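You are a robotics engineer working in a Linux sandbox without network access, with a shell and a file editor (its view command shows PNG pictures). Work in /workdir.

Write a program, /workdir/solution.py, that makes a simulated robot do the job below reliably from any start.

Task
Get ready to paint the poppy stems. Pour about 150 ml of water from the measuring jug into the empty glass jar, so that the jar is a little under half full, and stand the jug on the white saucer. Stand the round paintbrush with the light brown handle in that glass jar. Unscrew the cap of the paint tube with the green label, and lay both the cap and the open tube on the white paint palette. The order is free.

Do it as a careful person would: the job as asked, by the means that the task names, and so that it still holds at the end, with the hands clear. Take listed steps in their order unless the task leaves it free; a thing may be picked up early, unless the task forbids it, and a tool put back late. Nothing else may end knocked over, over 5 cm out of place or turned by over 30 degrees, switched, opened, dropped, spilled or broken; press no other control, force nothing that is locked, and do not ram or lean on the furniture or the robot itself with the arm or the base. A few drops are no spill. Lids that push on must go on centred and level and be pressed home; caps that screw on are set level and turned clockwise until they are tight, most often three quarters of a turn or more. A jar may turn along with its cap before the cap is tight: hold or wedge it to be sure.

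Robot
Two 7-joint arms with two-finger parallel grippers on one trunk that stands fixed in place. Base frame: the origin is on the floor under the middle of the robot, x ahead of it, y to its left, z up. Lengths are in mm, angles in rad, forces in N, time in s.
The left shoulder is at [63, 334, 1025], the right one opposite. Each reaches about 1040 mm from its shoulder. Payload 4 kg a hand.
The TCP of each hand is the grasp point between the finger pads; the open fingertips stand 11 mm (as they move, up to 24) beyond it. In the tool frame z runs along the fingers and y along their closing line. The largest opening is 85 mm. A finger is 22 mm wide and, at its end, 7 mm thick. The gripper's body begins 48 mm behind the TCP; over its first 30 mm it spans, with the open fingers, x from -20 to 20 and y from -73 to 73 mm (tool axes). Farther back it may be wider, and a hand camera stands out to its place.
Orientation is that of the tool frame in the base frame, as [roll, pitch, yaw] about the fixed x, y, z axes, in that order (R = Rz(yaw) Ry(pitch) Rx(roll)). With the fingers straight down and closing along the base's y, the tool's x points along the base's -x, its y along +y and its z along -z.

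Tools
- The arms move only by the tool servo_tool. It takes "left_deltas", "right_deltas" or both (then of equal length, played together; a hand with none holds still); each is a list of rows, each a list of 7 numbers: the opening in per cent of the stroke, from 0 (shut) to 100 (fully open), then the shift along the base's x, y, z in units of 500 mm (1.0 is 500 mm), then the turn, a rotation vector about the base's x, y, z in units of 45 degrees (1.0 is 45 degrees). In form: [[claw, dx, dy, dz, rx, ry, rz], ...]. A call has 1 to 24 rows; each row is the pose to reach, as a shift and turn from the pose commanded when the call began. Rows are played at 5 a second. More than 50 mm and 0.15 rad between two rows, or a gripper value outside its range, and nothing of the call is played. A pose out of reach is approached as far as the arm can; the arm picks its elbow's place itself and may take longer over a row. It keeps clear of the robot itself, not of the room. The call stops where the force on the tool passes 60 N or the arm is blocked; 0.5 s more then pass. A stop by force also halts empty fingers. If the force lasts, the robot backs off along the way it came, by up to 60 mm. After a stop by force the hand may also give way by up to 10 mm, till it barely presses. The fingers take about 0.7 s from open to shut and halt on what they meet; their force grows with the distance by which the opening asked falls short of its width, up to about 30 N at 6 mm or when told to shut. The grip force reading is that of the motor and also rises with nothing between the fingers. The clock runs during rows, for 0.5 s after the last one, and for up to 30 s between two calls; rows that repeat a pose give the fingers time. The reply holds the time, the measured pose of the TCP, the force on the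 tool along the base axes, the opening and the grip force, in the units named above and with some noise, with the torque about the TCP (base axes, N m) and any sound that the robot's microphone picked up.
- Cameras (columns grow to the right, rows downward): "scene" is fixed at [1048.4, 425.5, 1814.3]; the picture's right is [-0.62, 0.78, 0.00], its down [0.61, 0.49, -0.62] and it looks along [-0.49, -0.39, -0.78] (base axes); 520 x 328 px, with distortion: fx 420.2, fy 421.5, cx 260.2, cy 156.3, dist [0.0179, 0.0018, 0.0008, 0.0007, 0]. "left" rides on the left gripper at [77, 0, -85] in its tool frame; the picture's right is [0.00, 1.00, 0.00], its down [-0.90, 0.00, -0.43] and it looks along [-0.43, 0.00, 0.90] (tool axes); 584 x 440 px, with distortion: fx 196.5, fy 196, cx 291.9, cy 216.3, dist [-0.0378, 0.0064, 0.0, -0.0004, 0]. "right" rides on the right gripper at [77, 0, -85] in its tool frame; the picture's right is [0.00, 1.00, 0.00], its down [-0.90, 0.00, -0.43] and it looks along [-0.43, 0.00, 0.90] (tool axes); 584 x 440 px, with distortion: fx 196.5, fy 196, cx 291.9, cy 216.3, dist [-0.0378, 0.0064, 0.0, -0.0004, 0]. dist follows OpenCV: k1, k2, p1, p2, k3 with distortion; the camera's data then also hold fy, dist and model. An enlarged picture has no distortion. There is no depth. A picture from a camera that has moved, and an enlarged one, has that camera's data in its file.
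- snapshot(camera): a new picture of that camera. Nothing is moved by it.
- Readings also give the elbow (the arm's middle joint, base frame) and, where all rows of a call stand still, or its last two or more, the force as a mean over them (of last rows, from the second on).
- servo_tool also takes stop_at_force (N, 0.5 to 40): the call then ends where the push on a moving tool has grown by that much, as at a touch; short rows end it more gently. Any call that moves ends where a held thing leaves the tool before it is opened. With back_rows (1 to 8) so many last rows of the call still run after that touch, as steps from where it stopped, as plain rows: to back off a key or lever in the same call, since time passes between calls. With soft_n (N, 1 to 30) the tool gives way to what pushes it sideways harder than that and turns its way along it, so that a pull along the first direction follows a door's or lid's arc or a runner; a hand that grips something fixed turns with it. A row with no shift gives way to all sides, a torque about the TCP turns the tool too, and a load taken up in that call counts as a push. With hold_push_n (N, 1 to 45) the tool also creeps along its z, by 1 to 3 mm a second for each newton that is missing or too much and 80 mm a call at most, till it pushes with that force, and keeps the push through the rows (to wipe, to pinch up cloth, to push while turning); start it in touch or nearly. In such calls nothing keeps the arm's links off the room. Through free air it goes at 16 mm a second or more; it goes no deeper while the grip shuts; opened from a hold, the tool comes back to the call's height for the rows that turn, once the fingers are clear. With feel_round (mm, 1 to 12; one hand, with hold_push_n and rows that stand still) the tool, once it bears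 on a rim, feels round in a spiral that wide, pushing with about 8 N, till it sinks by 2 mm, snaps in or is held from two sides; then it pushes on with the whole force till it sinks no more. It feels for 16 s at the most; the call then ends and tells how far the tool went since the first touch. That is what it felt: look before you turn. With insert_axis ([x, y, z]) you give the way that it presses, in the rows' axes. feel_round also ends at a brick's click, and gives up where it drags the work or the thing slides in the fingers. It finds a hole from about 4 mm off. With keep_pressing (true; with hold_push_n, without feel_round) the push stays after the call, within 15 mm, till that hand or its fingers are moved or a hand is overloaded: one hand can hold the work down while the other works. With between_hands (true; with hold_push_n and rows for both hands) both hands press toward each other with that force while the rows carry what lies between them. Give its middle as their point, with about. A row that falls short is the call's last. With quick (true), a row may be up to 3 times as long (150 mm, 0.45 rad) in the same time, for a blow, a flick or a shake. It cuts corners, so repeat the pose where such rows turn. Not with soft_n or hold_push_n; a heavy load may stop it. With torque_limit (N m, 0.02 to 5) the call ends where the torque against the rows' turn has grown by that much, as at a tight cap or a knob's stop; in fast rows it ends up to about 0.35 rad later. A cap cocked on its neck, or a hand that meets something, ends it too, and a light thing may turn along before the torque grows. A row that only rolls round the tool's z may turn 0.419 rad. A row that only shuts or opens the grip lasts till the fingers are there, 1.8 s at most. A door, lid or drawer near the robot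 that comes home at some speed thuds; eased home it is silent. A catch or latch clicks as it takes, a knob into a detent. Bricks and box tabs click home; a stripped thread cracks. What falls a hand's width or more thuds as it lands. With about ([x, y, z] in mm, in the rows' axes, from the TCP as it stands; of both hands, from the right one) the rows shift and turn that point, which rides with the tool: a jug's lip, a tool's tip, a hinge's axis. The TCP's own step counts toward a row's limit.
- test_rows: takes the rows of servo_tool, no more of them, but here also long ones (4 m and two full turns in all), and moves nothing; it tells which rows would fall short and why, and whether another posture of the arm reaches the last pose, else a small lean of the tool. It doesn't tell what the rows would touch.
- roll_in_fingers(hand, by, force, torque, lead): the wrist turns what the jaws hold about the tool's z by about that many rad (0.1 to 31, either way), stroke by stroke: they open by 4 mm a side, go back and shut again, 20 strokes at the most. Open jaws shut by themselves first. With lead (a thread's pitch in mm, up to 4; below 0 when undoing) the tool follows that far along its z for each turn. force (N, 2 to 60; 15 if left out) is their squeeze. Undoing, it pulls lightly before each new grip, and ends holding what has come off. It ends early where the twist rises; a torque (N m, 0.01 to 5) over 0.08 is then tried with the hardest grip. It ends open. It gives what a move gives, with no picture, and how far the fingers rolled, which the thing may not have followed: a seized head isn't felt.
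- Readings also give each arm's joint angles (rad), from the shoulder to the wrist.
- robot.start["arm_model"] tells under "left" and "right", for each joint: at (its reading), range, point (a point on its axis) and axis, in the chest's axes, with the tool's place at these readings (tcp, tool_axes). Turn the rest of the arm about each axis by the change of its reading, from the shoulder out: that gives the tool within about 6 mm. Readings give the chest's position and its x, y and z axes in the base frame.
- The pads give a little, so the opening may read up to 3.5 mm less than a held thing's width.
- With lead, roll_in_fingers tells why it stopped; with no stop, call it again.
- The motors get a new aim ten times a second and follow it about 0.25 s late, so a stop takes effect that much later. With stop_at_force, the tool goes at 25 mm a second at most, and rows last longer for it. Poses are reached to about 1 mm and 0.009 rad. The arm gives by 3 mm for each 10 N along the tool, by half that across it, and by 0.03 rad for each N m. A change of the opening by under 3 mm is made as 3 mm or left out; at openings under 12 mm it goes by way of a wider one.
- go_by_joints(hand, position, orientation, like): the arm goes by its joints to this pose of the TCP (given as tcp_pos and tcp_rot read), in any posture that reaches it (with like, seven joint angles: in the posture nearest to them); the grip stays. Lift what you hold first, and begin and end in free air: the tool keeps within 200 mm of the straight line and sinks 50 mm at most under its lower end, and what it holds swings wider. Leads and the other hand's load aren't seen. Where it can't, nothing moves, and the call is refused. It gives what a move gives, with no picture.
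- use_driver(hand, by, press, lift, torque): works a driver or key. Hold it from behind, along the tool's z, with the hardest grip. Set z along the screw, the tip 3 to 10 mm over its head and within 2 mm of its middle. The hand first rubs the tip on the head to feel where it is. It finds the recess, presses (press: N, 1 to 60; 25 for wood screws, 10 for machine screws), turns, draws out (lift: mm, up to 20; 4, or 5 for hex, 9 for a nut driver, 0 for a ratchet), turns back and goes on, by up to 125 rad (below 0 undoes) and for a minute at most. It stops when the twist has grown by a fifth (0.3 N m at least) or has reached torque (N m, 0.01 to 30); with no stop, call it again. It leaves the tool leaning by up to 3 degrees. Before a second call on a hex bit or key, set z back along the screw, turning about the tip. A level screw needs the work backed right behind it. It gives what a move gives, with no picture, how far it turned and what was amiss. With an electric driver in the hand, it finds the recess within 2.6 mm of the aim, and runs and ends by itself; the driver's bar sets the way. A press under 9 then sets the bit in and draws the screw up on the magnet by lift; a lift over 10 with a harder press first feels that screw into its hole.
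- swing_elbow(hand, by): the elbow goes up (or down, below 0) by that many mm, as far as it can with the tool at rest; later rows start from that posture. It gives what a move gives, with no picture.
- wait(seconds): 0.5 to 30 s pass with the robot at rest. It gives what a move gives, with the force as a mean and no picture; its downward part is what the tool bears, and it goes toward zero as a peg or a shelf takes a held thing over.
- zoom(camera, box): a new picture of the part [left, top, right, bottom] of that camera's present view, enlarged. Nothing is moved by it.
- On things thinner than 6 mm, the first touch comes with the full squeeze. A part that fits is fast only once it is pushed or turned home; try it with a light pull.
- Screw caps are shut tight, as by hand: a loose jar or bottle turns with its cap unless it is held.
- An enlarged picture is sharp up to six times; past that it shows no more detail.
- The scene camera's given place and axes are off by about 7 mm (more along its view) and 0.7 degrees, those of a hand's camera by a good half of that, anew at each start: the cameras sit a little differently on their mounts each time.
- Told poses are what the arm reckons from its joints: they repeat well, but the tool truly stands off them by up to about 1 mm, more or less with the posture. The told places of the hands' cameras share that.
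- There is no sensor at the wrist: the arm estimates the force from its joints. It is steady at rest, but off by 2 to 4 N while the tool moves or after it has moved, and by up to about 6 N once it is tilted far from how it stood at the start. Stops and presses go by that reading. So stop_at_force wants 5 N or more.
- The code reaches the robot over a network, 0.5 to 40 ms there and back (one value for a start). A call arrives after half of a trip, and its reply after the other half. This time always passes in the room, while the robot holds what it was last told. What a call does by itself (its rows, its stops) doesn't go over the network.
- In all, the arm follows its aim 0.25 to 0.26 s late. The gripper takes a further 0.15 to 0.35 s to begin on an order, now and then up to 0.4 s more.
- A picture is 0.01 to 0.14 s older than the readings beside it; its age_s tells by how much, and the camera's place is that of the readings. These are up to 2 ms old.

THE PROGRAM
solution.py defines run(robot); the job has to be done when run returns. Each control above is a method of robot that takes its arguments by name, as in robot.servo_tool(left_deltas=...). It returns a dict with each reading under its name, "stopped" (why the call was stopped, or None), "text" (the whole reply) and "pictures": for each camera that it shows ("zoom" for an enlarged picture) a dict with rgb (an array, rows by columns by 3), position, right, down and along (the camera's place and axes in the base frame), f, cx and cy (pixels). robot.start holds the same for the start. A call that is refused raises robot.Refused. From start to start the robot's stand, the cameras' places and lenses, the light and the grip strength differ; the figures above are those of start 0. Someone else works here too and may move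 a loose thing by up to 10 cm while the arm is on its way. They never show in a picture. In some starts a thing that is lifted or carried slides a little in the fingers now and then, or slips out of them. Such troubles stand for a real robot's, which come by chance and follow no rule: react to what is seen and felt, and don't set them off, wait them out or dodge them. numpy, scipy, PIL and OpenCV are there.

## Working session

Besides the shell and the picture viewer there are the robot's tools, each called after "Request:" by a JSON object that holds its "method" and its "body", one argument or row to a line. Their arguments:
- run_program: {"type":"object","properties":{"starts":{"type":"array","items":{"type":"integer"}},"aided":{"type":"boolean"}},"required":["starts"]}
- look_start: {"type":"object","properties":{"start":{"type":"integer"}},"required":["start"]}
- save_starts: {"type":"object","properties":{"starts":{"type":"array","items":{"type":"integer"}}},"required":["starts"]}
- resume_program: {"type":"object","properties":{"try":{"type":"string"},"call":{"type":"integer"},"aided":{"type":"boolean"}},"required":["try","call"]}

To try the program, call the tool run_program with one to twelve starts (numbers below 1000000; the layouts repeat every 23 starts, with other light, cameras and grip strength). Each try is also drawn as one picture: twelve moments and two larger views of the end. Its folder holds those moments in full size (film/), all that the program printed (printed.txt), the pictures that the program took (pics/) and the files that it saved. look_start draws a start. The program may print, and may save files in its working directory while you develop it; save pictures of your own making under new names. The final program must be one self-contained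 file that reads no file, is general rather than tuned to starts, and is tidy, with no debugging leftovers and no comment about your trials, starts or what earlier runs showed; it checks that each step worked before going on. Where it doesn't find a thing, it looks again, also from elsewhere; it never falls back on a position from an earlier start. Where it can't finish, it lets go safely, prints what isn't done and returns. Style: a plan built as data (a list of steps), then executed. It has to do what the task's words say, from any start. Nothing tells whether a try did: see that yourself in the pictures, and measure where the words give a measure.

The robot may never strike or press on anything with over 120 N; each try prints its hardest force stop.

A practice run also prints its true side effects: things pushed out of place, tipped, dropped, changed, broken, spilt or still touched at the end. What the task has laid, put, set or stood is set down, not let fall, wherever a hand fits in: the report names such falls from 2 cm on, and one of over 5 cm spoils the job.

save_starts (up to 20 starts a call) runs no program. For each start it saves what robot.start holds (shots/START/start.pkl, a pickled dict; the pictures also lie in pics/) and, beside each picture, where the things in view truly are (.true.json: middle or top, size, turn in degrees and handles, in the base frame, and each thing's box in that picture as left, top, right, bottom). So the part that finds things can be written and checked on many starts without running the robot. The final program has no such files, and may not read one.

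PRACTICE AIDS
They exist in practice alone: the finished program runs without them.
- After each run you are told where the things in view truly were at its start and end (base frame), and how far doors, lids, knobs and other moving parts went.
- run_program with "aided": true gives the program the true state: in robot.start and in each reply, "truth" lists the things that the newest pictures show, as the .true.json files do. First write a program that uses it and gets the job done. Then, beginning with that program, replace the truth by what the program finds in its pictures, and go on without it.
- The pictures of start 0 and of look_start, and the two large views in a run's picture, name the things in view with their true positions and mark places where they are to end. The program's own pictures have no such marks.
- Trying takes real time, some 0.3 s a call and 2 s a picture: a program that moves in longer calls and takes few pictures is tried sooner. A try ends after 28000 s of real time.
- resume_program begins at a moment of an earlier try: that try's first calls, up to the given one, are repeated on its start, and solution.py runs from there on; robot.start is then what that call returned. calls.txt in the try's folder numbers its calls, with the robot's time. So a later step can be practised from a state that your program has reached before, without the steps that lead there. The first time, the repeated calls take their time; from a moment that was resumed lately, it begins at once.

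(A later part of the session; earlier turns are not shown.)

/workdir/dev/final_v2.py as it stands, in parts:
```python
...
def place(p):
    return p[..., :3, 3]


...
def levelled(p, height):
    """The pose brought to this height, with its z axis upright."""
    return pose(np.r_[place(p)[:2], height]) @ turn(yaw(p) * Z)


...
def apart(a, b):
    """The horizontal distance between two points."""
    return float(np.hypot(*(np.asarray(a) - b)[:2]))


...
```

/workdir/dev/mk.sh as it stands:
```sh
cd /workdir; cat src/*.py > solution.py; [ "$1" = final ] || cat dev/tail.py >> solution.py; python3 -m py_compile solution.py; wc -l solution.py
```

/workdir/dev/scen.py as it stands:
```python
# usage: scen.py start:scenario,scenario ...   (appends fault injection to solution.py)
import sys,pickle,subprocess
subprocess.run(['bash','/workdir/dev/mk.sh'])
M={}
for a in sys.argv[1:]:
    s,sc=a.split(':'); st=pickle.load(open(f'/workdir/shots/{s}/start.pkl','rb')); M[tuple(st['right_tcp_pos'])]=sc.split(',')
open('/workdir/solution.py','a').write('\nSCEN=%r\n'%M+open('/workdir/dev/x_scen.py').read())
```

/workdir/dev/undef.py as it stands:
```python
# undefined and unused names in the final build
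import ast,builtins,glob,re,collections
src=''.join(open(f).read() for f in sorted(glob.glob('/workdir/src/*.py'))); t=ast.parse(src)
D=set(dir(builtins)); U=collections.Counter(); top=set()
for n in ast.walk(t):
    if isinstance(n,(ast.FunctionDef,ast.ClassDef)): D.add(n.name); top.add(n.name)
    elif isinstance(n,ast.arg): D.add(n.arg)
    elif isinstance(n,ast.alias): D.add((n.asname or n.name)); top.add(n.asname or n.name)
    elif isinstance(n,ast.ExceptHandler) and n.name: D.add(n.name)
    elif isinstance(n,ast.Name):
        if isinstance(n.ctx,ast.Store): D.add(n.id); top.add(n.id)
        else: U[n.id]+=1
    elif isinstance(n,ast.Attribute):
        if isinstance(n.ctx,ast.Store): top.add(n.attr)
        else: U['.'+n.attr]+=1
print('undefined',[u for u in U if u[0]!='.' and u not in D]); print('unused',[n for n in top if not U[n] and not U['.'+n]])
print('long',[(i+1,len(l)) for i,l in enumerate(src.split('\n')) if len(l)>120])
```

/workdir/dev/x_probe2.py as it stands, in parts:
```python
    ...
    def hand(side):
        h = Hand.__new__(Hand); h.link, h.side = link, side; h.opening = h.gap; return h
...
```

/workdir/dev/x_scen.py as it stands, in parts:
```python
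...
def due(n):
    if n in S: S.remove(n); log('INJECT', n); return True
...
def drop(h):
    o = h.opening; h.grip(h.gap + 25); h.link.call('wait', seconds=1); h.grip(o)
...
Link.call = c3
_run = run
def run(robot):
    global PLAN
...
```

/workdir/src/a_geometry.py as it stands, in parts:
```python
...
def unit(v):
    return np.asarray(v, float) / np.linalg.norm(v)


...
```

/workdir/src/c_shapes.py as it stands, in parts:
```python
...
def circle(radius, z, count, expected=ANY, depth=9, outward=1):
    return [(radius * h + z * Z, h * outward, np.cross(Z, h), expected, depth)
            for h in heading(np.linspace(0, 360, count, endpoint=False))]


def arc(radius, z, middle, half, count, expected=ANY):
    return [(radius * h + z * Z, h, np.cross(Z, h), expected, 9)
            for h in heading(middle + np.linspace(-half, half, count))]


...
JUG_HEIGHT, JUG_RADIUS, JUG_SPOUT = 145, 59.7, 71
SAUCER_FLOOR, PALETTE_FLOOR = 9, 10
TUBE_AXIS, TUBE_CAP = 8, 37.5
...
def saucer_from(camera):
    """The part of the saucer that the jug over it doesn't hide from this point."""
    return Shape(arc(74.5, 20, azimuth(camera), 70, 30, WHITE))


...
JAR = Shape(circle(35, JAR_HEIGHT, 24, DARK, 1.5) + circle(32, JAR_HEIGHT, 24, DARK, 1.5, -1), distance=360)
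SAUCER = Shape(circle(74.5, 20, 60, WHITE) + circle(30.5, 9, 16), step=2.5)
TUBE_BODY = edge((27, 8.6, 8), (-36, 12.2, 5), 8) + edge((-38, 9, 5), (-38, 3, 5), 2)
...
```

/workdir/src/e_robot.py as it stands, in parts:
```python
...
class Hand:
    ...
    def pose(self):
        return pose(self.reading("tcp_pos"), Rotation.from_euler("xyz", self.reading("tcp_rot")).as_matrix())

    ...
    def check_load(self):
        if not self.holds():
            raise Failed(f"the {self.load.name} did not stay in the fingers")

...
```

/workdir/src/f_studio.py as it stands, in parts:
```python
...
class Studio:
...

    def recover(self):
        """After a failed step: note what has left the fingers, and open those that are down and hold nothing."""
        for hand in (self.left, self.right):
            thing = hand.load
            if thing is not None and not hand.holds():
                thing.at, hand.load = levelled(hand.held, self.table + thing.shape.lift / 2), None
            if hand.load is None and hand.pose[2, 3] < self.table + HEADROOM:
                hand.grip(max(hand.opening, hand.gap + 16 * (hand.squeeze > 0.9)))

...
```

```bash
cd /workdir && python3 - <<'E'
p='src/f_studio.py'; s=open(p).read()
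old='''    def recover(self):
'''
new='''    def landing(self, thing, at):
        """How a thing that fell from this pose most likely lies."""
        on_saucer = self.saucer.at is not None and apart(place(at), place(self.saucer.at)) < SAUCER_RADIUS
        return levelled(at, self.table + (SAUCER_FLOOR + 3 if on_saucer else thing.shape.lift / 2))

    def recover(self):
'''
assert old in s; s=s.replace(old,new)
old="levelled(hand.held, self.table + thing.shape.lift / 2), None"
assert old in s; s=s.replace(old,"self.landing(thing, hand.held), None")
open(p,'w').write(s)
p='src/c_shapes.py'; s=open(p).read()
s=s.replace("SAUCER_FLOOR, PALETTE_FLOOR = 9, 10","SAUCER_RADIUS, SAUCER_FLOOR, PALETTE_FLOOR = 74.5, 9, 10").replace("arc(74.5, 20","arc(SAUCER_RADIUS, 20").replace("circle(74.5, 20","circle(SAUCER_RADIUS, 20")
open(p,'w').write(s)
E
bash dev/mk.sh final; python3 dev/undef.py; diff solution.py dev/final_v2.py
```

```text
1391 solution.py
undefined []
unused ['run', '__init__', '_']
long []
230c230
< SAUCER_RADIUS, SAUCER_FLOOR, PALETTE_FLOOR = 74.5, 9, 10
---
> SAUCER_FLOOR, PALETTE_FLOOR = 9, 10
275c275
<     return Shape(arc(SAUCER_RADIUS, 20, azimuth(camera), 70, 30, WHITE))
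---
>     return Shape(arc(74.5, 20, azimuth(camera), 70, 30, WHITE))
297c297
< SAUCER = Shape(circle(SAUCER_RADIUS, 20, 60, WHITE) + circle(30.5, 9, 16), step=2.5)
---
> SAUCER = Shape(circle(74.5, 20, 60, WHITE) + circle(30.5, 9, 16), step=2.5)
707,708c707
<         fingers dip under it only for a moment. Meanwhile the hand sinks by a full millimetre
<         in every row, because a row that only shuts would last longer.
---
>         fingers dip under it only for a moment, while the hand comes down its last millimetres.
715c714
<             self.servo([pose(-drop * Z) @ self.pose for drop in (1, 2, 3, 4)], dips=(dip, dip, 0, 0))
---
>             self.servo([pose(rise * Z) @ grasp for rise in (3, 2, 1, 0)], dips=(dip, dip, 0, 0))
916,920d914
<     def landing(self, thing, at):
<         """How a thing that fell from this pose most likely lies."""
<         on_saucer = self.saucer.at is not None and apart(place(at), place(self.saucer.at)) < SAUCER_RADIUS
<         return levelled(at, self.table + (SAUCER_FLOOR + 3 if on_saucer else thing.shape.lift / 2))
< 
926c920
<                 thing.at, hand.load = self.landing(thing, hand.held), None
---
>                 thing.at, hand.load = levelled(hand.held, self.table + thing.shape.lift / 2), None
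```

Request:
{"method": "run_program", "body": {
  "starts": [411112,511111,79135],
  "aided": false
}}

```text
start 411112: the program ran to its end; ended at 489 s after 196 calls; force stops 0; side effects: none; picture: runs/083_start411112/film.png
truly, at the start (base frame, mm): measuring jug middle [530.0, -345.0, 822.0], turned -90.0 degrees; glass jar middle [590.0, -210.0, 802.0], turned -90.0 degrees; saucer middle [730.0, -460.0, 760.0], turned -90.0 degrees; round paintbrush middle [528.0, -76.0, 769.0], turned 168.0 degrees; sap green paint tube middle [461.0, -193.0, 757.0], turned 1.0 degrees; paint palette middle [467.0, 316.0, 765.0], turned -84.0 degrees; tube cap middle [460.0, -154.0, 759.0], turned 1.0 degrees
truly, at the end (base frame, mm): measuring jug middle [718.0, -450.0, 834.0], turned 135.0 degrees; glass jar middle [590.0, -210.0, 802.0], turned -90.0 degrees; saucer middle [729.0, -460.0, 760.0], turned -90.0 degrees; round paintbrush middle [594.0, -201.0, 825.0], turned -30.0 degrees; sap green paint tube middle [527.0, 258.0, 768.0], turned -38.0 degrees; paint palette middle [467.0, 316.0, 765.0], turned -84.0 degrees; tube cap middle [521.0, 354.0, 766.0], turned 91.0 degrees; palette lid middle [466.0, 312.0, 754.0], turned -84.0 degrees; pencil sketch middle [514.0, 591.0, 750.0], its own corners [[397.0, 730.0, 751.0], [422.0, 434.0, 750.0], [631.0, 452.0, 750.0], [606.0, 748.0, 750.0]], 100% lying open; poppy study card middle [700.0, -280.0, 750.0], turned -86.0 degrees
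truly, parts that move: poppy page turns from 0 (shut) to 160 (open) degrees: -0 at the start, -0 to -0 on the way, -0 at the end; wooden paint box lid turns from 0 (shut) to 112 (open) degrees: 112 at the start, 112 to 112 on the way, 112 at the end; bamboo slats turns from 115 (shut) to 0 (open) degrees: 115.5 at the start, 115.5 to 115.5 on the way, 115.5 at the end; bamboo slats turns from 62 (shut) to 0 (open) degrees: 62.3 at the start, 62.3 to 62.3 on the way, 62.3 at the end; bamboo slats turns from 30 (shut) to 0 (open) degrees: 2.3 at the start, 2.3 to 2.3 on the way, 2.3 at the end; bamboo slats turns from 62 (shut) to 0 (open) degrees: 62.3 at the start, 62.3 to 62.3 on the way, 62.3 at the end; bamboo slats turns from 30 (shut) to 0 (open) degrees: -0 at the start, -0 to -0 on the way, -0 at the end; bamboo slats turns from 30 (shut) to 0 (open) degrees: 0 at the start, 0 to 0 on the way, 0 at the end
All done.

start 511111: the program ran to its end; ended at 580 s after 250 calls; force stops 0; side effects: none; picture: runs/083_start511111/film.png
truly, at the start (base frame, mm): measuring jug middle [530.0, -295.0, 822.0], turned -90.0 degrees; glass jar middle [590.0, -160.0, 802.0], turned -90.0 degrees; saucer middle [730.0, -410.0, 760.0], turned -90.0 degrees; round paintbrush middle [528.0, -26.0, 769.0], turned 168.0 degrees; sap green paint tube middle [461.0, -143.0, 757.0], turned 1.0 degrees; paint palette middle [467.0, 366.0, 765.0], turned -84.0 degrees; poppy page middle [539.0, 69.0, 765.0], turned to -0.0 degrees (shut 0.0, open 160.0); sketchbook middle [533.0, 80.0, 761.0], turned -61.0 degrees; tube cap middle [460.0, -104.0, 759.0], turned 1.0 degrees
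truly, at the end (base frame, mm): measuring jug middle [722.0, -401.0, 834.0], turned 134.0 degrees; glass jar middle [590.0, -160.0, 802.0], turned -90.0 degrees; saucer middle [732.0, -411.0, 760.0], turned -90.0 degrees; round paintbrush middle [595.0, -151.0, 825.0], turned -37.0 degrees; sap green paint tube middle [526.0, 309.0, 768.0], turned -36.0 degrees; paint palette middle [467.0, 366.0, 765.0], turned -84.0 degrees; tube cap middle [521.0, 402.0, 766.0], turned 87.0 degrees; palette lid middle [466.0, 362.0, 754.0], turned -84.0 degrees; pencil sketch middle [514.0, 641.0, 750.0], its own corners [[397.0, 780.0, 751.0], [422.0, 484.0, 750.0], [631.0, 502.0, 750.0], [606.0, 798.0, 750.0]], 100% lying open; terracotta water pot middle [695.0, 280.0, 795.0], turned -90.0 degrees
truly, parts that move: poppy page turns from 0 (shut) to 160 (open) degrees: -0 at the start, -0 to -0 on the way, -0 at the end; brass hook turns from 0 (shut) to 80 (open) degrees: 80 at the start, 80 to 80 on the way, 80 at the end; bamboo slats turns from 62 (shut) to 0 (open) degrees: 62.3 at the start, 62.3 to 62.3 on the way, 62.3 at the end; bamboo slats turns from 115 (shut) to 0 (open) degrees: 115.5 at the start, 115.5 to 115.5 on the way, 115.5 at the end; bamboo slats turns from 30 (shut) to 0 (open) degrees: 2.3 at the start, 2.3 to 2.3 on the way, 2.3 at the end; bamboo slats turns from 30 (shut) to 0 (open) degrees: -0 at the start, -0 to -0 on the way, -0 at the end; bamboo slats turns from 62 (shut) to 0 (open) degrees: 62.3 at the start, 62.3 to 62.3 on the way, 62.3 at the end; bamboo slats turns from 30 (shut) to 0 (open) degrees: 0 at the start, 0 to 0 on the way, 0 at the end
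bring_jug_to_jar: stopped in row 8 (right hand): the held thing left the tool
stand_jug: the jug has slid down in the fingers
take_jug: the jug has slid down in the fingers
All done.

start 79135: the program ran to its end; ended at 503 s after 203 calls; force stops 0; side effects: none; picture: runs/083_start79135/film.png
truly, at the start (base frame, mm): measuring jug middle [530.0, -295.0, 822.0], turned -90.0 degrees; glass jar middle [590.0, -160.0, 802.0], turned -90.0 degrees; saucer middle [730.0, -410.0, 760.0], turned -90.0 degrees; round paintbrush middle [528.0, -26.0, 769.0], turned 168.0 degrees; sap green paint tube middle [461.0, -143.0, 757.0], turned 1.0 degrees; paint palette middle [467.0, 366.0, 765.0], turned -84.0 degrees; poppy page middle [539.0, 69.0, 765.0], turned to -0.0 degrees (shut 0.0, open 160.0); sketchbook middle [533.0, 80.0, 761.0], turned -61.0 degrees; palette lid middle [466.0, 362.0, 754.0], turned -84.0 degrees; tube cap middle [460.0, -104.0, 759.0], turned 1.0 degrees; terracotta water pot middle [695.0, 280.0, 795.0], turned -90.0 degrees; violet paint tube middle [712.0, 175.0, 760.0], turned 6.0 degrees; tube cap middle [709.0, 213.0, 762.0], turned 6.0 degrees; cobalt blue paint tube middle [739.0, 178.0, 765.0], turned -41.0 degrees; mauve paint tube middle [748.0, 155.0, 767.0], turned -51.0 degrees
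truly, at the end (base frame, mm): measuring jug middle [718.0, -400.0, 834.0], turned 136.0 degrees; glass jar middle [590.0, -160.0, 802.0], turned -90.0 degrees; saucer middle [729.0, -410.0, 760.0], turned -90.0 degrees; round paintbrush middle [594.0, -151.0, 825.0], turned -39.0 degrees; sap green paint tube middle [526.0, 305.0, 768.0], turned -36.0 degrees; paint palette middle [467.0, 365.0, 765.0], turned -84.0 degrees; tube cap middle [521.0, 402.0, 766.0], turned 89.0 degrees; palette lid middle [466.0, 362.0, 754.0], turned -84.0 degrees; pencil sketch middle [514.0, 641.0, 750.0], its own corners [[397.0, 780.0, 751.0], [422.0, 484.0, 750.0], [631.0, 502.0, 750.0], [606.0, 798.0, 750.0]], 100% lying open; terracotta water pot middle [695.0, 280.0, 795.0], turned -90.0 degrees
truly, parts that move: poppy page turns from 0 (shut) to 160 (open) degrees: -0 at the start, -0 to -0 on the way, -0 at the end; bamboo slats turns from 62 (shut) to 0 (open) degrees: 62.3 at the start, 62.3 to 62.3 on the way, 62.3 at the end; bamboo slats turns from 115 (shut) to 0 (open) degrees: 115.5 at the start, 115.5 to 115.5 on the way, 115.5 at the end; bamboo slats turns from 30 (shut) to 0 (open) degrees: 2.3 at the start, 2.3 to 2.3 on the way, 2.3 at the end; bamboo slats turns from 30 (shut) to 0 (open) degrees: -0 at the start, -0 to -0 on the way, -0 at the end; bamboo slats turns from 30 (shut) to 0 (open) degrees: 0 at the start, 0 to 0 on the way, 0 at the end; bamboo slats turns from 34 (shut) to 0 (open) degrees: 33.7 at the start, 33.7 to 33.7 on the way, 33.7 at the end
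All done.
```

```bash
cd /workdir && cp solution.py dev/final_v3.py; for d in runs/03[3-9]* runs/04* runs/05[0-5]* runs/063* runs/083*; do grep -q 'SCEN=' $d/solution.py || grep -h -E 'left the tool|slid|did not stay|not seen in the fingers|went along' $d/printed.txt | cut -c1-90 | sed "s|^|$(basename $d) |"; done; ls -d runs/03[3-9]* runs/04* runs/05[0-5]* runs/063* runs/083* | wc -l; cat dev/tail.py | head -60
```

```text
036_start24 bring_jug_to_jar: the measuring jug is not seen in the fingers
036_start24 bring_jug_to_jar: the measuring jug is not seen in the fingers
036_start24 take_jug: the jug has slid down in the fingers
036_start24 bring_jug_to_jar: the measuring jug is not seen in the fingers
036_start24 stand_jug: the jug has slid down in the fingers
036_start3 bring_jug_to_jar: the measuring jug is not seen in the fingers
036_start3 bring_jug_to_jar: the measuring jug is not seen in the fingers
036_start3 take_jug: the jug has slid down in the fingers
036_start30 bring_jug_to_jar: the measuring jug is not seen in the fingers
036_start30 bring_jug_to_jar: stopped in row 8 (right hand): the held thing left the tool
036_start30 bring_jug_to_jar: the measuring jug is not seen in the fingers
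036_start31 bring_jug_to_jar: the measuring jug is not seen in the fingers
036_start31 bring_jug_to_jar: the measuring jug is not seen in the fingers
036_start31 bring_jug_to_jar: the jug has slid down in the fingers
036_start31 bring_jug_to_jar: the measuring jug is not seen in the fingers
036_start31 stand_jug: the jug has slid down in the fingers
036_start31 stand_jug: the jug has slid down in the fingers
036_start31 stand_jug: the jug has slid down in the fingers
036_start31 take_jug: the jug has slid down in the fingers
036_start31 take_tube: stopped in row 5 (right hand): the held thing left the tool
039_start0 drop_cap: the cap did not stay in the fingers
039_start11 drop_cap: the cap did not stay in the fingers
039_start14 drop_cap: the cap did not stay in the fingers
039_start4 drop_cap: the cap did not stay in the fingers
040_start0 drop_cap: the cap did not stay in the fingers
040_start11 drop_cap: the cap did not stay in the fingers
040_start4 drop_cap: the cap did not stay in the fingers
041_start0 drop_cap: the cap did not stay in the fingers
041_start11 drop_cap: the cap did not stay in the fingers
041_start4 drop_cap: the cap did not stay in the fingers
043_start45 take_jug: the jug has slid down in the fingers
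046_start6006 lay_cap: stopped in row 9 (left hand): the held thing left the tool
055_start79135 take_jug: the jug has slid down in the fingers
063_start411112 stand_jug: stopped in row 14 (right hand): the held thing left the tool
083_start511111 bring_jug_to_jar: stopped in row 8 (right hand): the held thing left the tool
083_start511111 stand_jug: the jug has slid down in the fingers
083_start511111 take_jug: the jug has slid down in the fingers
138

# ---- dev hooks
import pickle, time
LOG = open('log.txt', 'w')
def log(*a):
    print(*[np.round(x, 2).tolist() if isinstance(x, (np.ndarray, float, np.floating)) else x for x in a], file=LOG, flush=True)
_print = print
def print(*a, **k):
    _print(*a, **k)
    if not k: log('PRINT', *a)
DEV = dict(step='', n=0, known={}, st=None, thing=None)
NAMES = {'measuring jug': ('jug', 180, 15.5), 'glass jar': ('jar', 0, 0), 'saucer': ('saucer', 0, 0), 'sap green paint tube': ('tube', 90, 0), 'round paintbrush': ('brush', -90, 0), 'paint palette': ('palette', 0, 0)}
NAMES['tube cap'] = ('cap', 0, 0)
THINGS = 'jug jar saucer tube cap brush palette'.split()
_call = Link.call
def call(self, name, **k):
    try: o = _call(self, name, **k)
    except Failed as e: log('REFUSED', name, str(e)[:150]); raise
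    st = DEV['st']
    for t in o.get('truth') or []:
        n = t['name']
        if n == 'tube cap' and t['centre'][0] > 700 and abs(t['centre'][1] - 110) < 110: continue
        if n not in NAMES and 'cap' not in n and 'slat' not in n and 'brush' not in n:
            old = DEV.setdefault('others', {}).get(n); DEV['others'][n] = t
            if old and np.linalg.norm(np.subtract(t['centre'], old['centre'])) > 12: log('MOVED other', self.readings['t'], n, old['centre'], t['centre'])
        if n in NAMES:
            old = DEV['known'].get(n); held = [h for h in (st.left, st.right) if h.load is getattr(st, NAMES[n][0])]
            if held:
                p = held[0].pose; loc = carry(inverse(p), t['centre'])
                if np.linalg.norm(loc - DEV.get('in' + n, 999)) > 2.5: log('  inhand', self.readings['t'], n[-5:], loc.round(), 'z', t['centre'][2], t['yaw'], t['tilt'], 'gap', held[0].gap, held[0].squeeze); DEV['in' + n] = loc
            elif old and (n != 'tube cap' or st.cap.at is not None) and np.linalg.norm(np.subtract(t['centre'], old['centre'])) > 3: log('MOVED', self.readings['t'], n, old['centre'], old['yaw'], '->', t['centre'], t['yaw'], t['tilt'], 'tcp', place(st.left.pose).round(), place(st.right.pose).round())
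            DEV['known'][n] = t
    if name == 'zoom': DEV['pic'] = dict(o['pictures']['zoom'], truth=o.get('truth'))
    if name == 'roll_in_fingers': log('  roll', o['text'][-90:].replace('\n', '|'), 'gaps', st.left.gap, st.right.gap, st.right.squeeze)
    elif o.get('stopped'): log('  stop', o['t'], o['stopped'][8:60], place(st.left.pose if 'left_deltas' in k else st.right.pose))
    for t in o.get('truth') or []:
        if 'blob' in t['name'] or 'drop' in t['name']: log('BLOB', t['name'], t['centre'])
    for key in o:
        if 'sound' in key and o[key]: log('  SOUND', o.get('t'), o[key])
    if name == 'go_by_joints': log('jump', k['hand'], o['t'], np.array(k['position']).round(), np.array(o[k['hand'] + '_joint angles']), np.array(o[k['hand'] + '_elbow']).round())
    return o
Link.call = call
_look = Hand.look
def look(self, *a, **k):
    v = _look(self, *a, **k); DEV['n'] += 1; st = DEV['st']
    v.name = f"{DEV['n']:03d}_{DEV['step']}_{self.side[0]}"
    pickle.dump(dict(DEV['pic'], tcp=self.pose, err=self.mount_error, table=st.table, at={n: getattr(st, n).at for n in THINGS}, hands={h.side: (h.pose, h.hold, h.gap) for h in (st.left, st.right)}, known=DEV['known']), open(v.name + '.pkl', 'wb'))
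    return v
Hand.look = look
_grip = Hand.grip
def grip(self, w):
    _grip(self, w)
    if self.squeeze > 1: log('  grip', self.side, float(w), self.gap, self.squeeze)
Hand.grip = grip
for _n in ('find', 'still_there'):
    def _mk(f):
        def g(self, thing, *a, **k):
            DEV['thing'] = thing; return f(self, thing, *a, **k)
        return g
    setattr(Studio, _n, _mk(getattr(Studio, _n)))
```

View /workdir/runs/083_start511111/film.png

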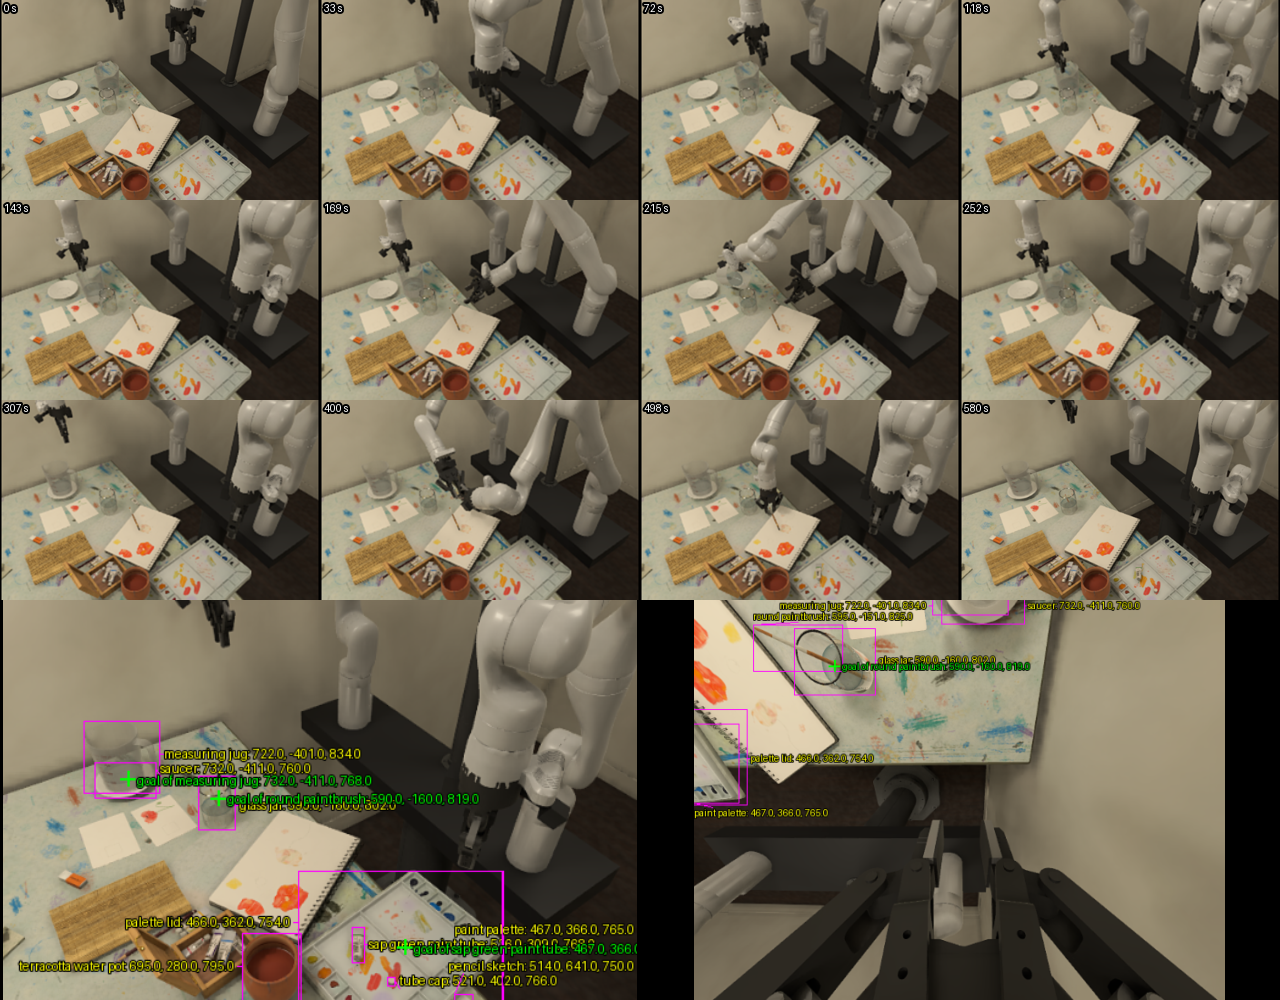

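```bash
cd /workdir && ls shots | tr '\n' ' '; python3 - <<'E'
s=open('dev/x_scen.py').read()
add='''_cj = carry_jug
def carry_jug(st, goal):
    for d in (5, 18, 35, 60, 100):
        if st.saucer.at is not None and apart(place(goal), place(st.saucer.at)) < 1 and due(f'drop_saucer{d}'):
            _cj(st, pose(d * unit((place(st.right.held) - place(goal)) * [1, 1, 0])) @ goal); drop(st.right); st.right.check_load()
    return _cj(st, goal)
'''
if '_cj' not in s: open('dev/x_scen.py','w').write(s.replace("_run = run\n",add+"_run = run\n"))
E
python3 dev/scen.py 1:jugonly,drop_saucer5 2:jugonly,drop_saucer18 3:jugonly,drop_saucer35 4:jugonly,drop_saucer60 5:jugonly,drop_saucer100; python3 -m py_compile solution.py
```

```text
0 1 10 11 12 13 14 15 16 17 18 19 2 20 21 22 23 24 25 26 27 28 29 3 30 31 32 33 34 35 36 37 38 39 4 5 6 7 8 9 1500 solution.py
```

Request:
{"method": "run_program", "body": {
  "starts": [1,2,3,4,5],
  "aided": true
}}

```text
start 1: the program ran to its end; ended at 239 s after 103 calls; force stops 0; side effects: none; picture: runs/084_start1/film.png
truly, at the start (base frame, mm): measuring jug middle [530.0, -345.0, 822.0], turned -90.0 degrees; glass jar middle [590.0, -210.0, 802.0], turned -90.0 degrees; saucer middle [730.0, -460.0, 760.0], turned -90.0 degrees; round paintbrush middle [528.0, -76.0, 769.0], turned 168.0 degrees; sap green paint tube middle [461.0, -193.0, 757.0], turned 1.0 degrees; paint palette middle [467.0, 316.0, 765.0], turned -84.0 degrees; poppy page middle [539.0, 19.0, 765.0], turned to -0.0 degrees (shut 0.0, open 160.0); sketchbook middle [533.0, 30.0, 761.0], turned -61.0 degrees; tube cap middle [460.0, -154.0, 759.0], turned 1.0 degrees
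truly, at the end (base frame, mm): measuring jug middle [719.0, -447.0, 834.0], turned 133.0 degrees; glass jar middle [590.0, -210.0, 802.0], turned -90.0 degrees; saucer middle [730.0, -460.0, 760.0], turned -91.0 degrees; round paintbrush middle [528.0, -76.0, 769.0], turned 168.0 degrees; sap green paint tube middle [461.0, -193.0, 757.0], turned 1.0 degrees; paint palette middle [467.0, 316.0, 765.0], turned -84.0 degrees; palette lid middle [466.0, 312.0, 754.0], turned -84.0 degrees; pencil sketch middle [514.0, 591.0, 750.0], its own corners [[397.0, 730.0, 751.0], [422.0, 434.0, 750.0], [631.0, 452.0, 750.0], [606.0, 748.0, 750.0]], 100% lying open; tube cap middle [460.0, -154.0, 759.0], turned 1.0 degrees; poppy study card middle [700.0, -280.0, 750.0], turned -86.0 degrees
truly, parts that move: poppy page turns from 0 (shut) to 160 (open) degrees: -0 at the start, -0 to -0 on the way, -0 at the end; wooden paint box lid turns from 0 (shut) to 112 (open) degrees: 112 at the start, 112 to 112 on the way, 112 at the end; bamboo slats turns from 115 (shut) to 0 (open) degrees: 115.5 at the start, 115.5 to 115.5 on the way, 115.5 at the end; bamboo slats turns from 62 (shut) to 0 (open) degrees: 62.3 at the start, 62.3 to 62.3 on the way, 62.3 at the end; bamboo slats turns from 30 (shut) to 0 (open) degrees: 2.3 at the start, 2.3 to 2.3 on the way, 2.3 at the end; bamboo slats turns from 30 (shut) to 0 (open) degrees: -0 at the start, -0 to -0 on the way, -0 at the end; bamboo slats turns from 30 (shut) to 0 (open) degrees: 0 at the start, 0 to 0 on the way, 0 at the end; bamboo slats turns from 34 (shut) to 0 (open) degrees: 33.7 at the start, 33.7 to 33.7 on the way, 33.7 at the end
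All done.

start 2: the program ran to its end; ended at 226 s after 96 calls; force stops 0; side effects: none; picture: runs/084_start2/film.png
truly, at the start (base frame, mm): measuring jug middle [530.0, -295.0, 822.0], turned -90.0 degrees; glass jar middle [590.0, -160.0, 802.0], turned -90.0 degrees; saucer middle [730.0, -410.0, 760.0], turned -90.0 degrees; round paintbrush middle [528.0, -26.0, 769.0], turned 168.0 degrees; sap green paint tube middle [461.0, -143.0, 757.0], turned 1.0 degrees; paint palette middle [467.0, 366.0, 765.0], turned -84.0 degrees; poppy page middle [539.0, 69.0, 765.0], turned to -0.0 degrees (shut 0.0, open 160.0); sketchbook middle [533.0, 80.0, 761.0], turned -61.0 degrees; tube cap middle [460.0, -104.0, 759.0], turned 1.0 degrees; palette lid middle [466.0, 362.0, 754.0], turned -84.0 degrees; terracotta water pot middle [695.0, 280.0, 795.0], turned -90.0 degrees; violet paint tube middle [712.0, 175.0, 760.0], turned 6.0 degrees
truly, at the end (base frame, mm): measuring jug middle [717.0, -399.0, 835.0], turned 134.0 degrees; glass jar middle [590.0, -160.0, 802.0], turned -90.0 degrees; saucer middle [729.0, -412.0, 760.0], turned -90.0 degrees; round paintbrush middle [528.0, -26.0, 769.0], turned 168.0 degrees; sap green paint tube middle [461.0, -143.0, 757.0], turned 1.0 degrees; paint palette middle [467.0, 366.0, 765.0], turned -84.0 degrees; palette lid middle [466.0, 362.0, 754.0], turned -84.0 degrees; pencil sketch middle [514.0, 641.0, 750.0], its own corners [[397.0, 780.0, 751.0], [422.0, 484.0, 750.0], [631.0, 502.0, 750.0], [606.0, 798.0, 750.0]], 100% lying open; terracotta water pot middle [695.0, 280.0, 795.0], turned -90.0 degrees; tube cap middle [460.0, -104.0, 759.0], turned 1.0 degrees
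truly, parts that move: poppy page turns from 0 (shut) to 160 (open) degrees: -0 at the start, -0 to -0 on the way, -0 at the end; wooden paint box lid turns from 0 (shut) to 112 (open) degrees: 112 at the start, 112 to 112 on the way, 112 at the end; bamboo slats turns from 62 (shut) to 0 (open) degrees: 62.3 at the start, 62.3 to 62.3 on the way, 62.3 at the end; bamboo slats turns from 115 (shut) to 0 (open) degrees: 115.5 at the start, 115.5 to 115.5 on the way, 115.5 at the end; bamboo slats turns from 30 (shut) to 0 (open) degrees: 2.3 at the start, 2.3 to 2.3 on the way, 2.3 at the end; bamboo slats turns from 30 (shut) to 0 (open) degrees: -0 at the start, -0 to -0 on the way, -0 at the end; bamboo slats turns from 30 (shut) to 0 (open) degrees: 0 at the start, 0 to 0 on the way, 0 at the end
All done.

start 3: the program ran to its end; ended at 226 s after 96 calls; force stops 0; side effects: none; picture: runs/084_start3/film.png
truly, at the start (base frame, mm): measuring jug middle [580.0, -295.0, 822.0], turned -90.0 degrees; glass jar middle [640.0, -160.0, 802.0], turned -90.0 degrees; saucer middle [780.0, -410.0, 760.0], turned -90.0 degrees; round paintbrush middle [578.0, -26.0, 769.0], turned 168.0 degrees; sap green paint tube middle [511.0, -143.0, 757.0], turned 1.0 degrees; paint palette middle [517.0, 366.0, 765.0], turned -84.0 degrees; poppy page middle [589.0, 69.0, 765.0], turned to -0.0 degrees (shut 0.0, open 160.0); sketchbook middle [583.0, 80.0, 761.0], turned -61.0 degrees; tube cap middle [510.0, -104.0, 759.0], turned 1.0 degrees; palette lid middle [516.0, 362.0, 754.0], turned -84.0 degrees
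truly, at the end (base frame, mm): measuring jug middle [773.0, -399.0, 834.0], turned 134.0 degrees; glass jar middle [640.0, -160.0, 802.0], turned -90.0 degrees; saucer middle [784.0, -412.0, 760.0], turned -91.0 degrees; round paintbrush middle [578.0, -26.0, 769.0], turned 168.0 degrees; sap green paint tube middle [511.0, -143.0, 757.0], turned 1.0 degrees; paint palette middle [517.0, 366.0, 765.0], turned -84.0 degrees; palette lid middle [516.0, 362.0, 754.0], turned -84.0 degrees; pencil sketch middle [564.0, 641.0, 750.0], its own corners [[447.0, 780.0, 751.0], [472.0, 484.0, 750.0], [681.0, 502.0, 750.0], [656.0, 798.0, 750.0]], 100% lying open; tube cap middle [510.0, -104.0, 759.0], turned 1.0 degrees
truly, parts that move: poppy page turns from 0 (shut) to 160 (open) degrees: -0 at the start, -0 to -0 on the way, -0 at the end; bamboo slats turns from 62 (shut) to 0 (open) degrees: 62.3 at the start, 62.3 to 62.3 on the way, 62.3 at the end; bamboo slats turns from 115 (shut) to 0 (open) degrees: 115.5 at the start, 115.5 to 115.5 on the way, 115.5 at the end; bamboo slats turns from 62 (shut) to 0 (open) degrees: 62.3 at the start, 62.3 to 62.3 on the way, 62.3 at the end; bamboo slats turns from 30 (shut) to 0 (open) degrees: -0 at the start, -0 to -0 on the way, -0 at the end; bamboo slats turns from 30 (shut) to 0 (open) degrees: 2.3 at the start, 2.3 to 2.3 on the way, 2.3 at the end; bamboo slats turns from 115 (shut) to 0 (open) degrees: 115.5 at the start, 115.5 to 115.5 on the way, 115.5 at the end; bamboo slats turns from 30 (shut) to 0 (open) degrees: 0 at the start, 0 to 0 on the way, 0 at the end
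All done.

start 4: the program ran to its end; ended at 286 s after 134 calls; force stops 0; side effects: saucer was pushed out of place; picture: runs/084_start4/film.png
truly, at the start (base frame, mm): measuring jug middle [530.0, -345.0, 822.0], turned -90.0 degrees; glass jar middle [590.0, -210.0, 802.0], turned -90.0 degrees; saucer middle [730.0, -460.0, 760.0], turned -90.0 degrees; round paintbrush middle [528.0, -76.0, 769.0], turned 168.0 degrees; sap green paint tube middle [461.0, -193.0, 757.0], turned 1.0 degrees; paint palette middle [467.0, 316.0, 765.0], turned -84.0 degrees; tube cap middle [460.0, -154.0, 759.0], turned 1.0 degrees; poppy page middle [539.0, 19.0, 765.0], turned to -0.0 degrees (shut 0.0, open 160.0); sketchbook middle [533.0, 30.0, 761.0], turned -61.0 degrees; poppy study card middle [700.0, -280.0, 750.0], turned -86.0 degrees
truly, at the end (base frame, mm): measuring jug middle [774.0, -511.0, 834.0], turned 135.0 degrees; glass jar middle [590.0, -210.0, 802.0], turned -90.0 degrees; saucer middle [784.0, -520.0, 760.0], turned -90.0 degrees; round paintbrush middle [528.0, -76.0, 769.0], turned 168.0 degrees; sap green paint tube middle [461.0, -193.0, 757.0], turned 1.0 degrees; paint palette middle [467.0, 316.0, 765.0], turned -84.0 degrees; palette lid middle [466.0, 312.0, 754.0], turned -84.0 degrees; pencil sketch middle [514.0, 591.0, 750.0], its own corners [[397.0, 730.0, 751.0], [422.0, 434.0, 750.0], [631.0, 452.0, 750.0], [606.0, 748.0, 750.0]], 100% lying open; tube cap middle [460.0, -154.0, 759.0], turned 1.0 degrees; poppy study card middle [700.0, -280.0, 750.0], turned -86.0 degrees
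truly, parts that move: poppy page turns from 0 (shut) to 160 (open) degrees: -0 at the start, -0 to -0 on the way, -0 at the end; brass hook turns from 0 (shut) to 80 (open) degrees: 80 at the start, 80 to 80 on the way, 80 at the end; bamboo slats turns from 62 (shut) to 0 (open) degrees: 62.3 at the start, 62.3 to 62.3 on the way, 62.3 at the end; bamboo slats turns from 30 (shut) to 0 (open) degrees: 2.3 at the start, 2.3 to 2.3 on the way, 2.3 at the end; bamboo slats turns from 115 (shut) to 0 (open) degrees: 115.5 at the start, 115.5 to 115.5 on the way, 115.5 at the end; bamboo slats turns from 30 (shut) to 0 (open) degrees: -0 at the start, -0 to -0 on the way, -0 at the end; bamboo slats turns from 30 (shut) to 0 (open) degrees: 0 at the start, 0 to 0 on the way, 0 at the end; bamboo slats turns from 34 (shut) to 0 (open) degrees: 33.7 at the start, 33.7 to 33.7 on the way, 33.7 at the end
stand_jug: the saucer was not under the jug
All done.

start 5: the program ran to its end; ended at 394 s after 163 calls; force stops 0; side effects: none; picture: runs/084_start5/film.png
truly, at the start (base frame, mm): measuring jug middle [530.0, -295.0, 822.0], turned -90.0 degrees; glass jar middle [590.0, -160.0, 802.0], turned -90.0 degrees; saucer middle [730.0, -410.0, 760.0], turned -90.0 degrees; round paintbrush middle [528.0, -26.0, 769.0], turned 168.0 degrees; sap green paint tube middle [461.0, -143.0, 757.0], turned 1.0 degrees; paint palette middle [467.0, 366.0, 765.0], turned -84.0 degrees; tube cap middle [460.0, -104.0, 759.0], turned 1.0 degrees; poppy study card middle [700.0, -230.0, 750.0], turned -86.0 degrees; poppy page middle [539.0, 69.0, 765.0], turned to -0.0 degrees (shut 0.0, open 160.0); sketchbook middle [533.0, 80.0, 761.0], turned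 -61.0 degrees
truly, at the end (base frame, mm): measuring jug middle [642.0, -321.0, 826.0], turned 144.0 degrees; glass jar middle [590.0, -160.0, 802.0], turned -90.0 degrees; saucer middle [726.0, -407.0, 768.0], turned -93.0 degrees; round paintbrush middle [528.0, -26.0, 769.0], turned 168.0 degrees; sap green paint tube middle [461.0, -143.0, 757.0], turned 1.0 degrees; paint palette middle [467.0, 366.0, 765.0], turned -84.0 degrees; palette lid middle [466.0, 362.0, 754.0], turned -84.0 degrees; pencil sketch middle [514.0, 641.0, 750.0], its own corners [[397.0, 780.0, 751.0], [422.0, 484.0, 750.0], [631.0, 502.0, 750.0], [606.0, 798.0, 750.0]], 100% lying open; terracotta water pot middle [695.0, 280.0, 795.0], turned -90.0 degrees; tube cap middle [460.0, -104.0, 759.0], turned 1.0 degrees
truly, parts that move: poppy page turns from 0 (shut) to 160 (open) degrees: -0 at the start, -0 to -0 on the way, -0 at the end; brass hook turns from 0 (shut) to 80 (open) degrees: 80 at the start, 80 to 80 on the way, 80 at the end; bamboo slats turns from 62 (shut) to 0 (open) degrees: 62.3 at the start, 62.3 to 62.3 on the way, 62.3 at the end; bamboo slats turns from 115 (shut) to 0 (open) degrees: 115.5 at the start, 115.5 to 115.5 on the way, 115.5 at the end; bamboo slats turns from 30 (shut) to 0 (open) degrees: 2.3 at the start, 2.3 to 2.3 on the way, 2.3 at the end; bamboo slats turns from 30 (shut) to 0 (open) degrees: -0 at the start, -0 to -0 on the way, -0 at the end; bamboo slats turns from 30 (shut) to 0 (open) degrees: 0 at the start, 0 to 0 on the way, 0 at the end
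stand_jug: the measuring jug did not stay in the fingers
take_jug: the measuring jug was not found
take_jug: the measuring jug was not found
take_jug: the measuring jug was not found
take_jug: the measuring jug is no longer where it was
take_jug: the measuring jug is no longer where it was
Not done: the jug stands on the saucer
```

```bash
cd /workdir && ls runs | tail -30 && for d in runs/084_start1 runs/084_start2 runs/084_start3; do echo == $d; cat $d/printed.txt | tail -8; grep -n -i -E "drop|land|slip|scen" $d/log.txt | head -20; done
```

```text
063_start500000
063_start511111
063_start522222
064_start511111
065_start511111
066_start511111
067_start511111
068_start511111
069_start511111
070_start79135
071_start511111
072_start511111
073_start511111
074_start511111
075_start511111
076_start511111
077_start511111
078_start511111
079_start511111
080_start511111
081_start511111
082_start511111
083_start411112
083_start511111
083_start79135
084_start1
084_start2
084_start3
084_start4
084_start5
== runs/084_start1
All done.
53:INJECT drop_saucer5
== runs/084_start2
All done.
50:INJECT drop_saucer18
== runs/084_start3
All done.
51:INJECT drop_saucer35
```

```bash
cd /workdir && cat dev/x_scen.py && cat dev/mk.sh && wc -l src/*
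```

```text
S = []
def due(n):
    if n in S: S.remove(n); log('INJECT', n); return True
rng = np.random.default_rng(1)
def fake(t, d=None): t.at = pose(np.array(d, float) if d is not None else rng.uniform(50, 95) * heading(rng.uniform(0, 360))) @ t.at
def drop(h):
    o = h.opening; h.grip(h.gap + 25); h.link.call('wait', seconds=1); h.grip(o)
_rf = Studio.reach_for
def rf(self, thing, hand, *a, **k):
    if due('mv_' + thing.name.split()[-1]): fake(thing)
    return _rf(self, thing, hand, *a, **k)
Studio.reach_for = rf
_lp = lay_on_palette
def lay_on_palette(st, hand, target, o):
    if due('mv_pal_' + hand.side):
        d = np.array([30., -60, 0]); fake(st.palette, d); target = pose(d) @ target
    return _lp(st, hand, target, o)
def pre(f):
    def g(st):
        n = f.__name__
        if n == 'bring_jug_to_jar':
            if due('mv_jar1'): fake(st.jar)
            if due('drop_jug1'): drop(st.right)
        if n == 'pour' and due('mv_jar2'): fake(st.jar, (25, -10, 0))
        if n == 'stand_jug':
            if due('mv_saucer'): fake(st.saucer, (-50, 55, 0))
            if due('drop_jug2'): drop(st.right)
            if due('loose_jug'): st.right.secure = False; raise Failed('fake slide')
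        if n == 'unscrew_cap' and due('drop_tube1'):
            st.travel(st.right, hand_down((540, -60, st.table + 190), 90, 45, 90)); drop(st.right)
        if n == 'lay_tube' and due('drop_tube2'): drop(st.right)
        if n == 'lay_cap' and due('drop_cap'): drop(st.left)
        if n == 'stand_brush':
            if due('drop_brush'): st.right.shift(100 * Z); drop(st.right)
            if due('mv_jar3'): fake(st.jar)
        return f(st)
    g.__name__ = f.__name__
    return g
PLAN = [Job(j.goal, tuple(map(pre, j.steps)), j.check, j.needs) for j in PLAN]
_jl2 = jar_level
def jar_level(view, jar):
    r = _jl2(view, jar)
    if 'blind_all' in S or 'blind_first' in S and azimuth(place(view.camera) - place(jar)) > 135: return None
    return r
def chk(f):
    def g(st):
        f(st)
        if f.__name__ == 'check_jug' and due('retake'): raise Failed('fake: off the middle')
    g.__name__ = f.__name__
    return g
PLAN = [Job(j.goal, j.steps, tuple(map(chk, j.check)), j.needs) for j in PLAN]
_pinch = Hand.pinch
def pinch(self, w, lo, hi):
    if due('weak'):
        try: return _pinch(self, w + 0.3, 1.3, 2.4)
        except Failed: pass
    return _pinch(self, w, lo, hi)
Hand.pinch = pinch
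_c3 = Link.call
def c3(self, name, **k):
    if name == 'roll_in_fingers' and due('along'):
        st = DEV['st']; st.left.grip(0); o = st.right.opening; st.right.grip(34); 
        return self.readings
    return _c3(self, name, **k)
Link.call = c3
_cj = carry_jug
def carry_jug(st, goal):
    for d in (5, 18, 35, 60, 100):
        if st.saucer.at is not None and apart(place(goal), place(st.saucer.at)) < 1 and due(f'drop_saucer{d}'):
            _cj(st, pose(d * unit((place(st.right.held) - place(goal)) * [1, 1, 0])) @ goal); drop(st.right); st.right.check_load()
    return _cj(st, goal)
_run = run
def run(robot):
    global PLAN
    S[:] = SCEN[tuple(robot.start['right_tcp_pos'])]
    if 'nojug' in S: PLAN = PLAN[:1] + PLAN[4:]
    if 'tubeonly' in S: PLAN = PLAN[:1] + PLAN[4:7] + [Job('x', ())]
    if 'jugonly' in S: PLAN = PLAN[:4] + [Job('x', ())]
    _run(robot)
cd /workdir; cat src/*.py > solution.py; [ "$1" = final ] || cat dev/tail.py >> solution.py; python3 -m py_compile solution.py; wc -l solution.py
   95 src/a_geometry.py
   41 src/b_view.py
  323 src/c_shapes.py
   82 src/d_calib.py
  246 src/e_robot.py
  150 src/f_studio.py
  177 src/g_water.py
  140 src/h_tube.py
   77 src/i_brush.py
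   60 src/j_plan.py
 1391 total
```

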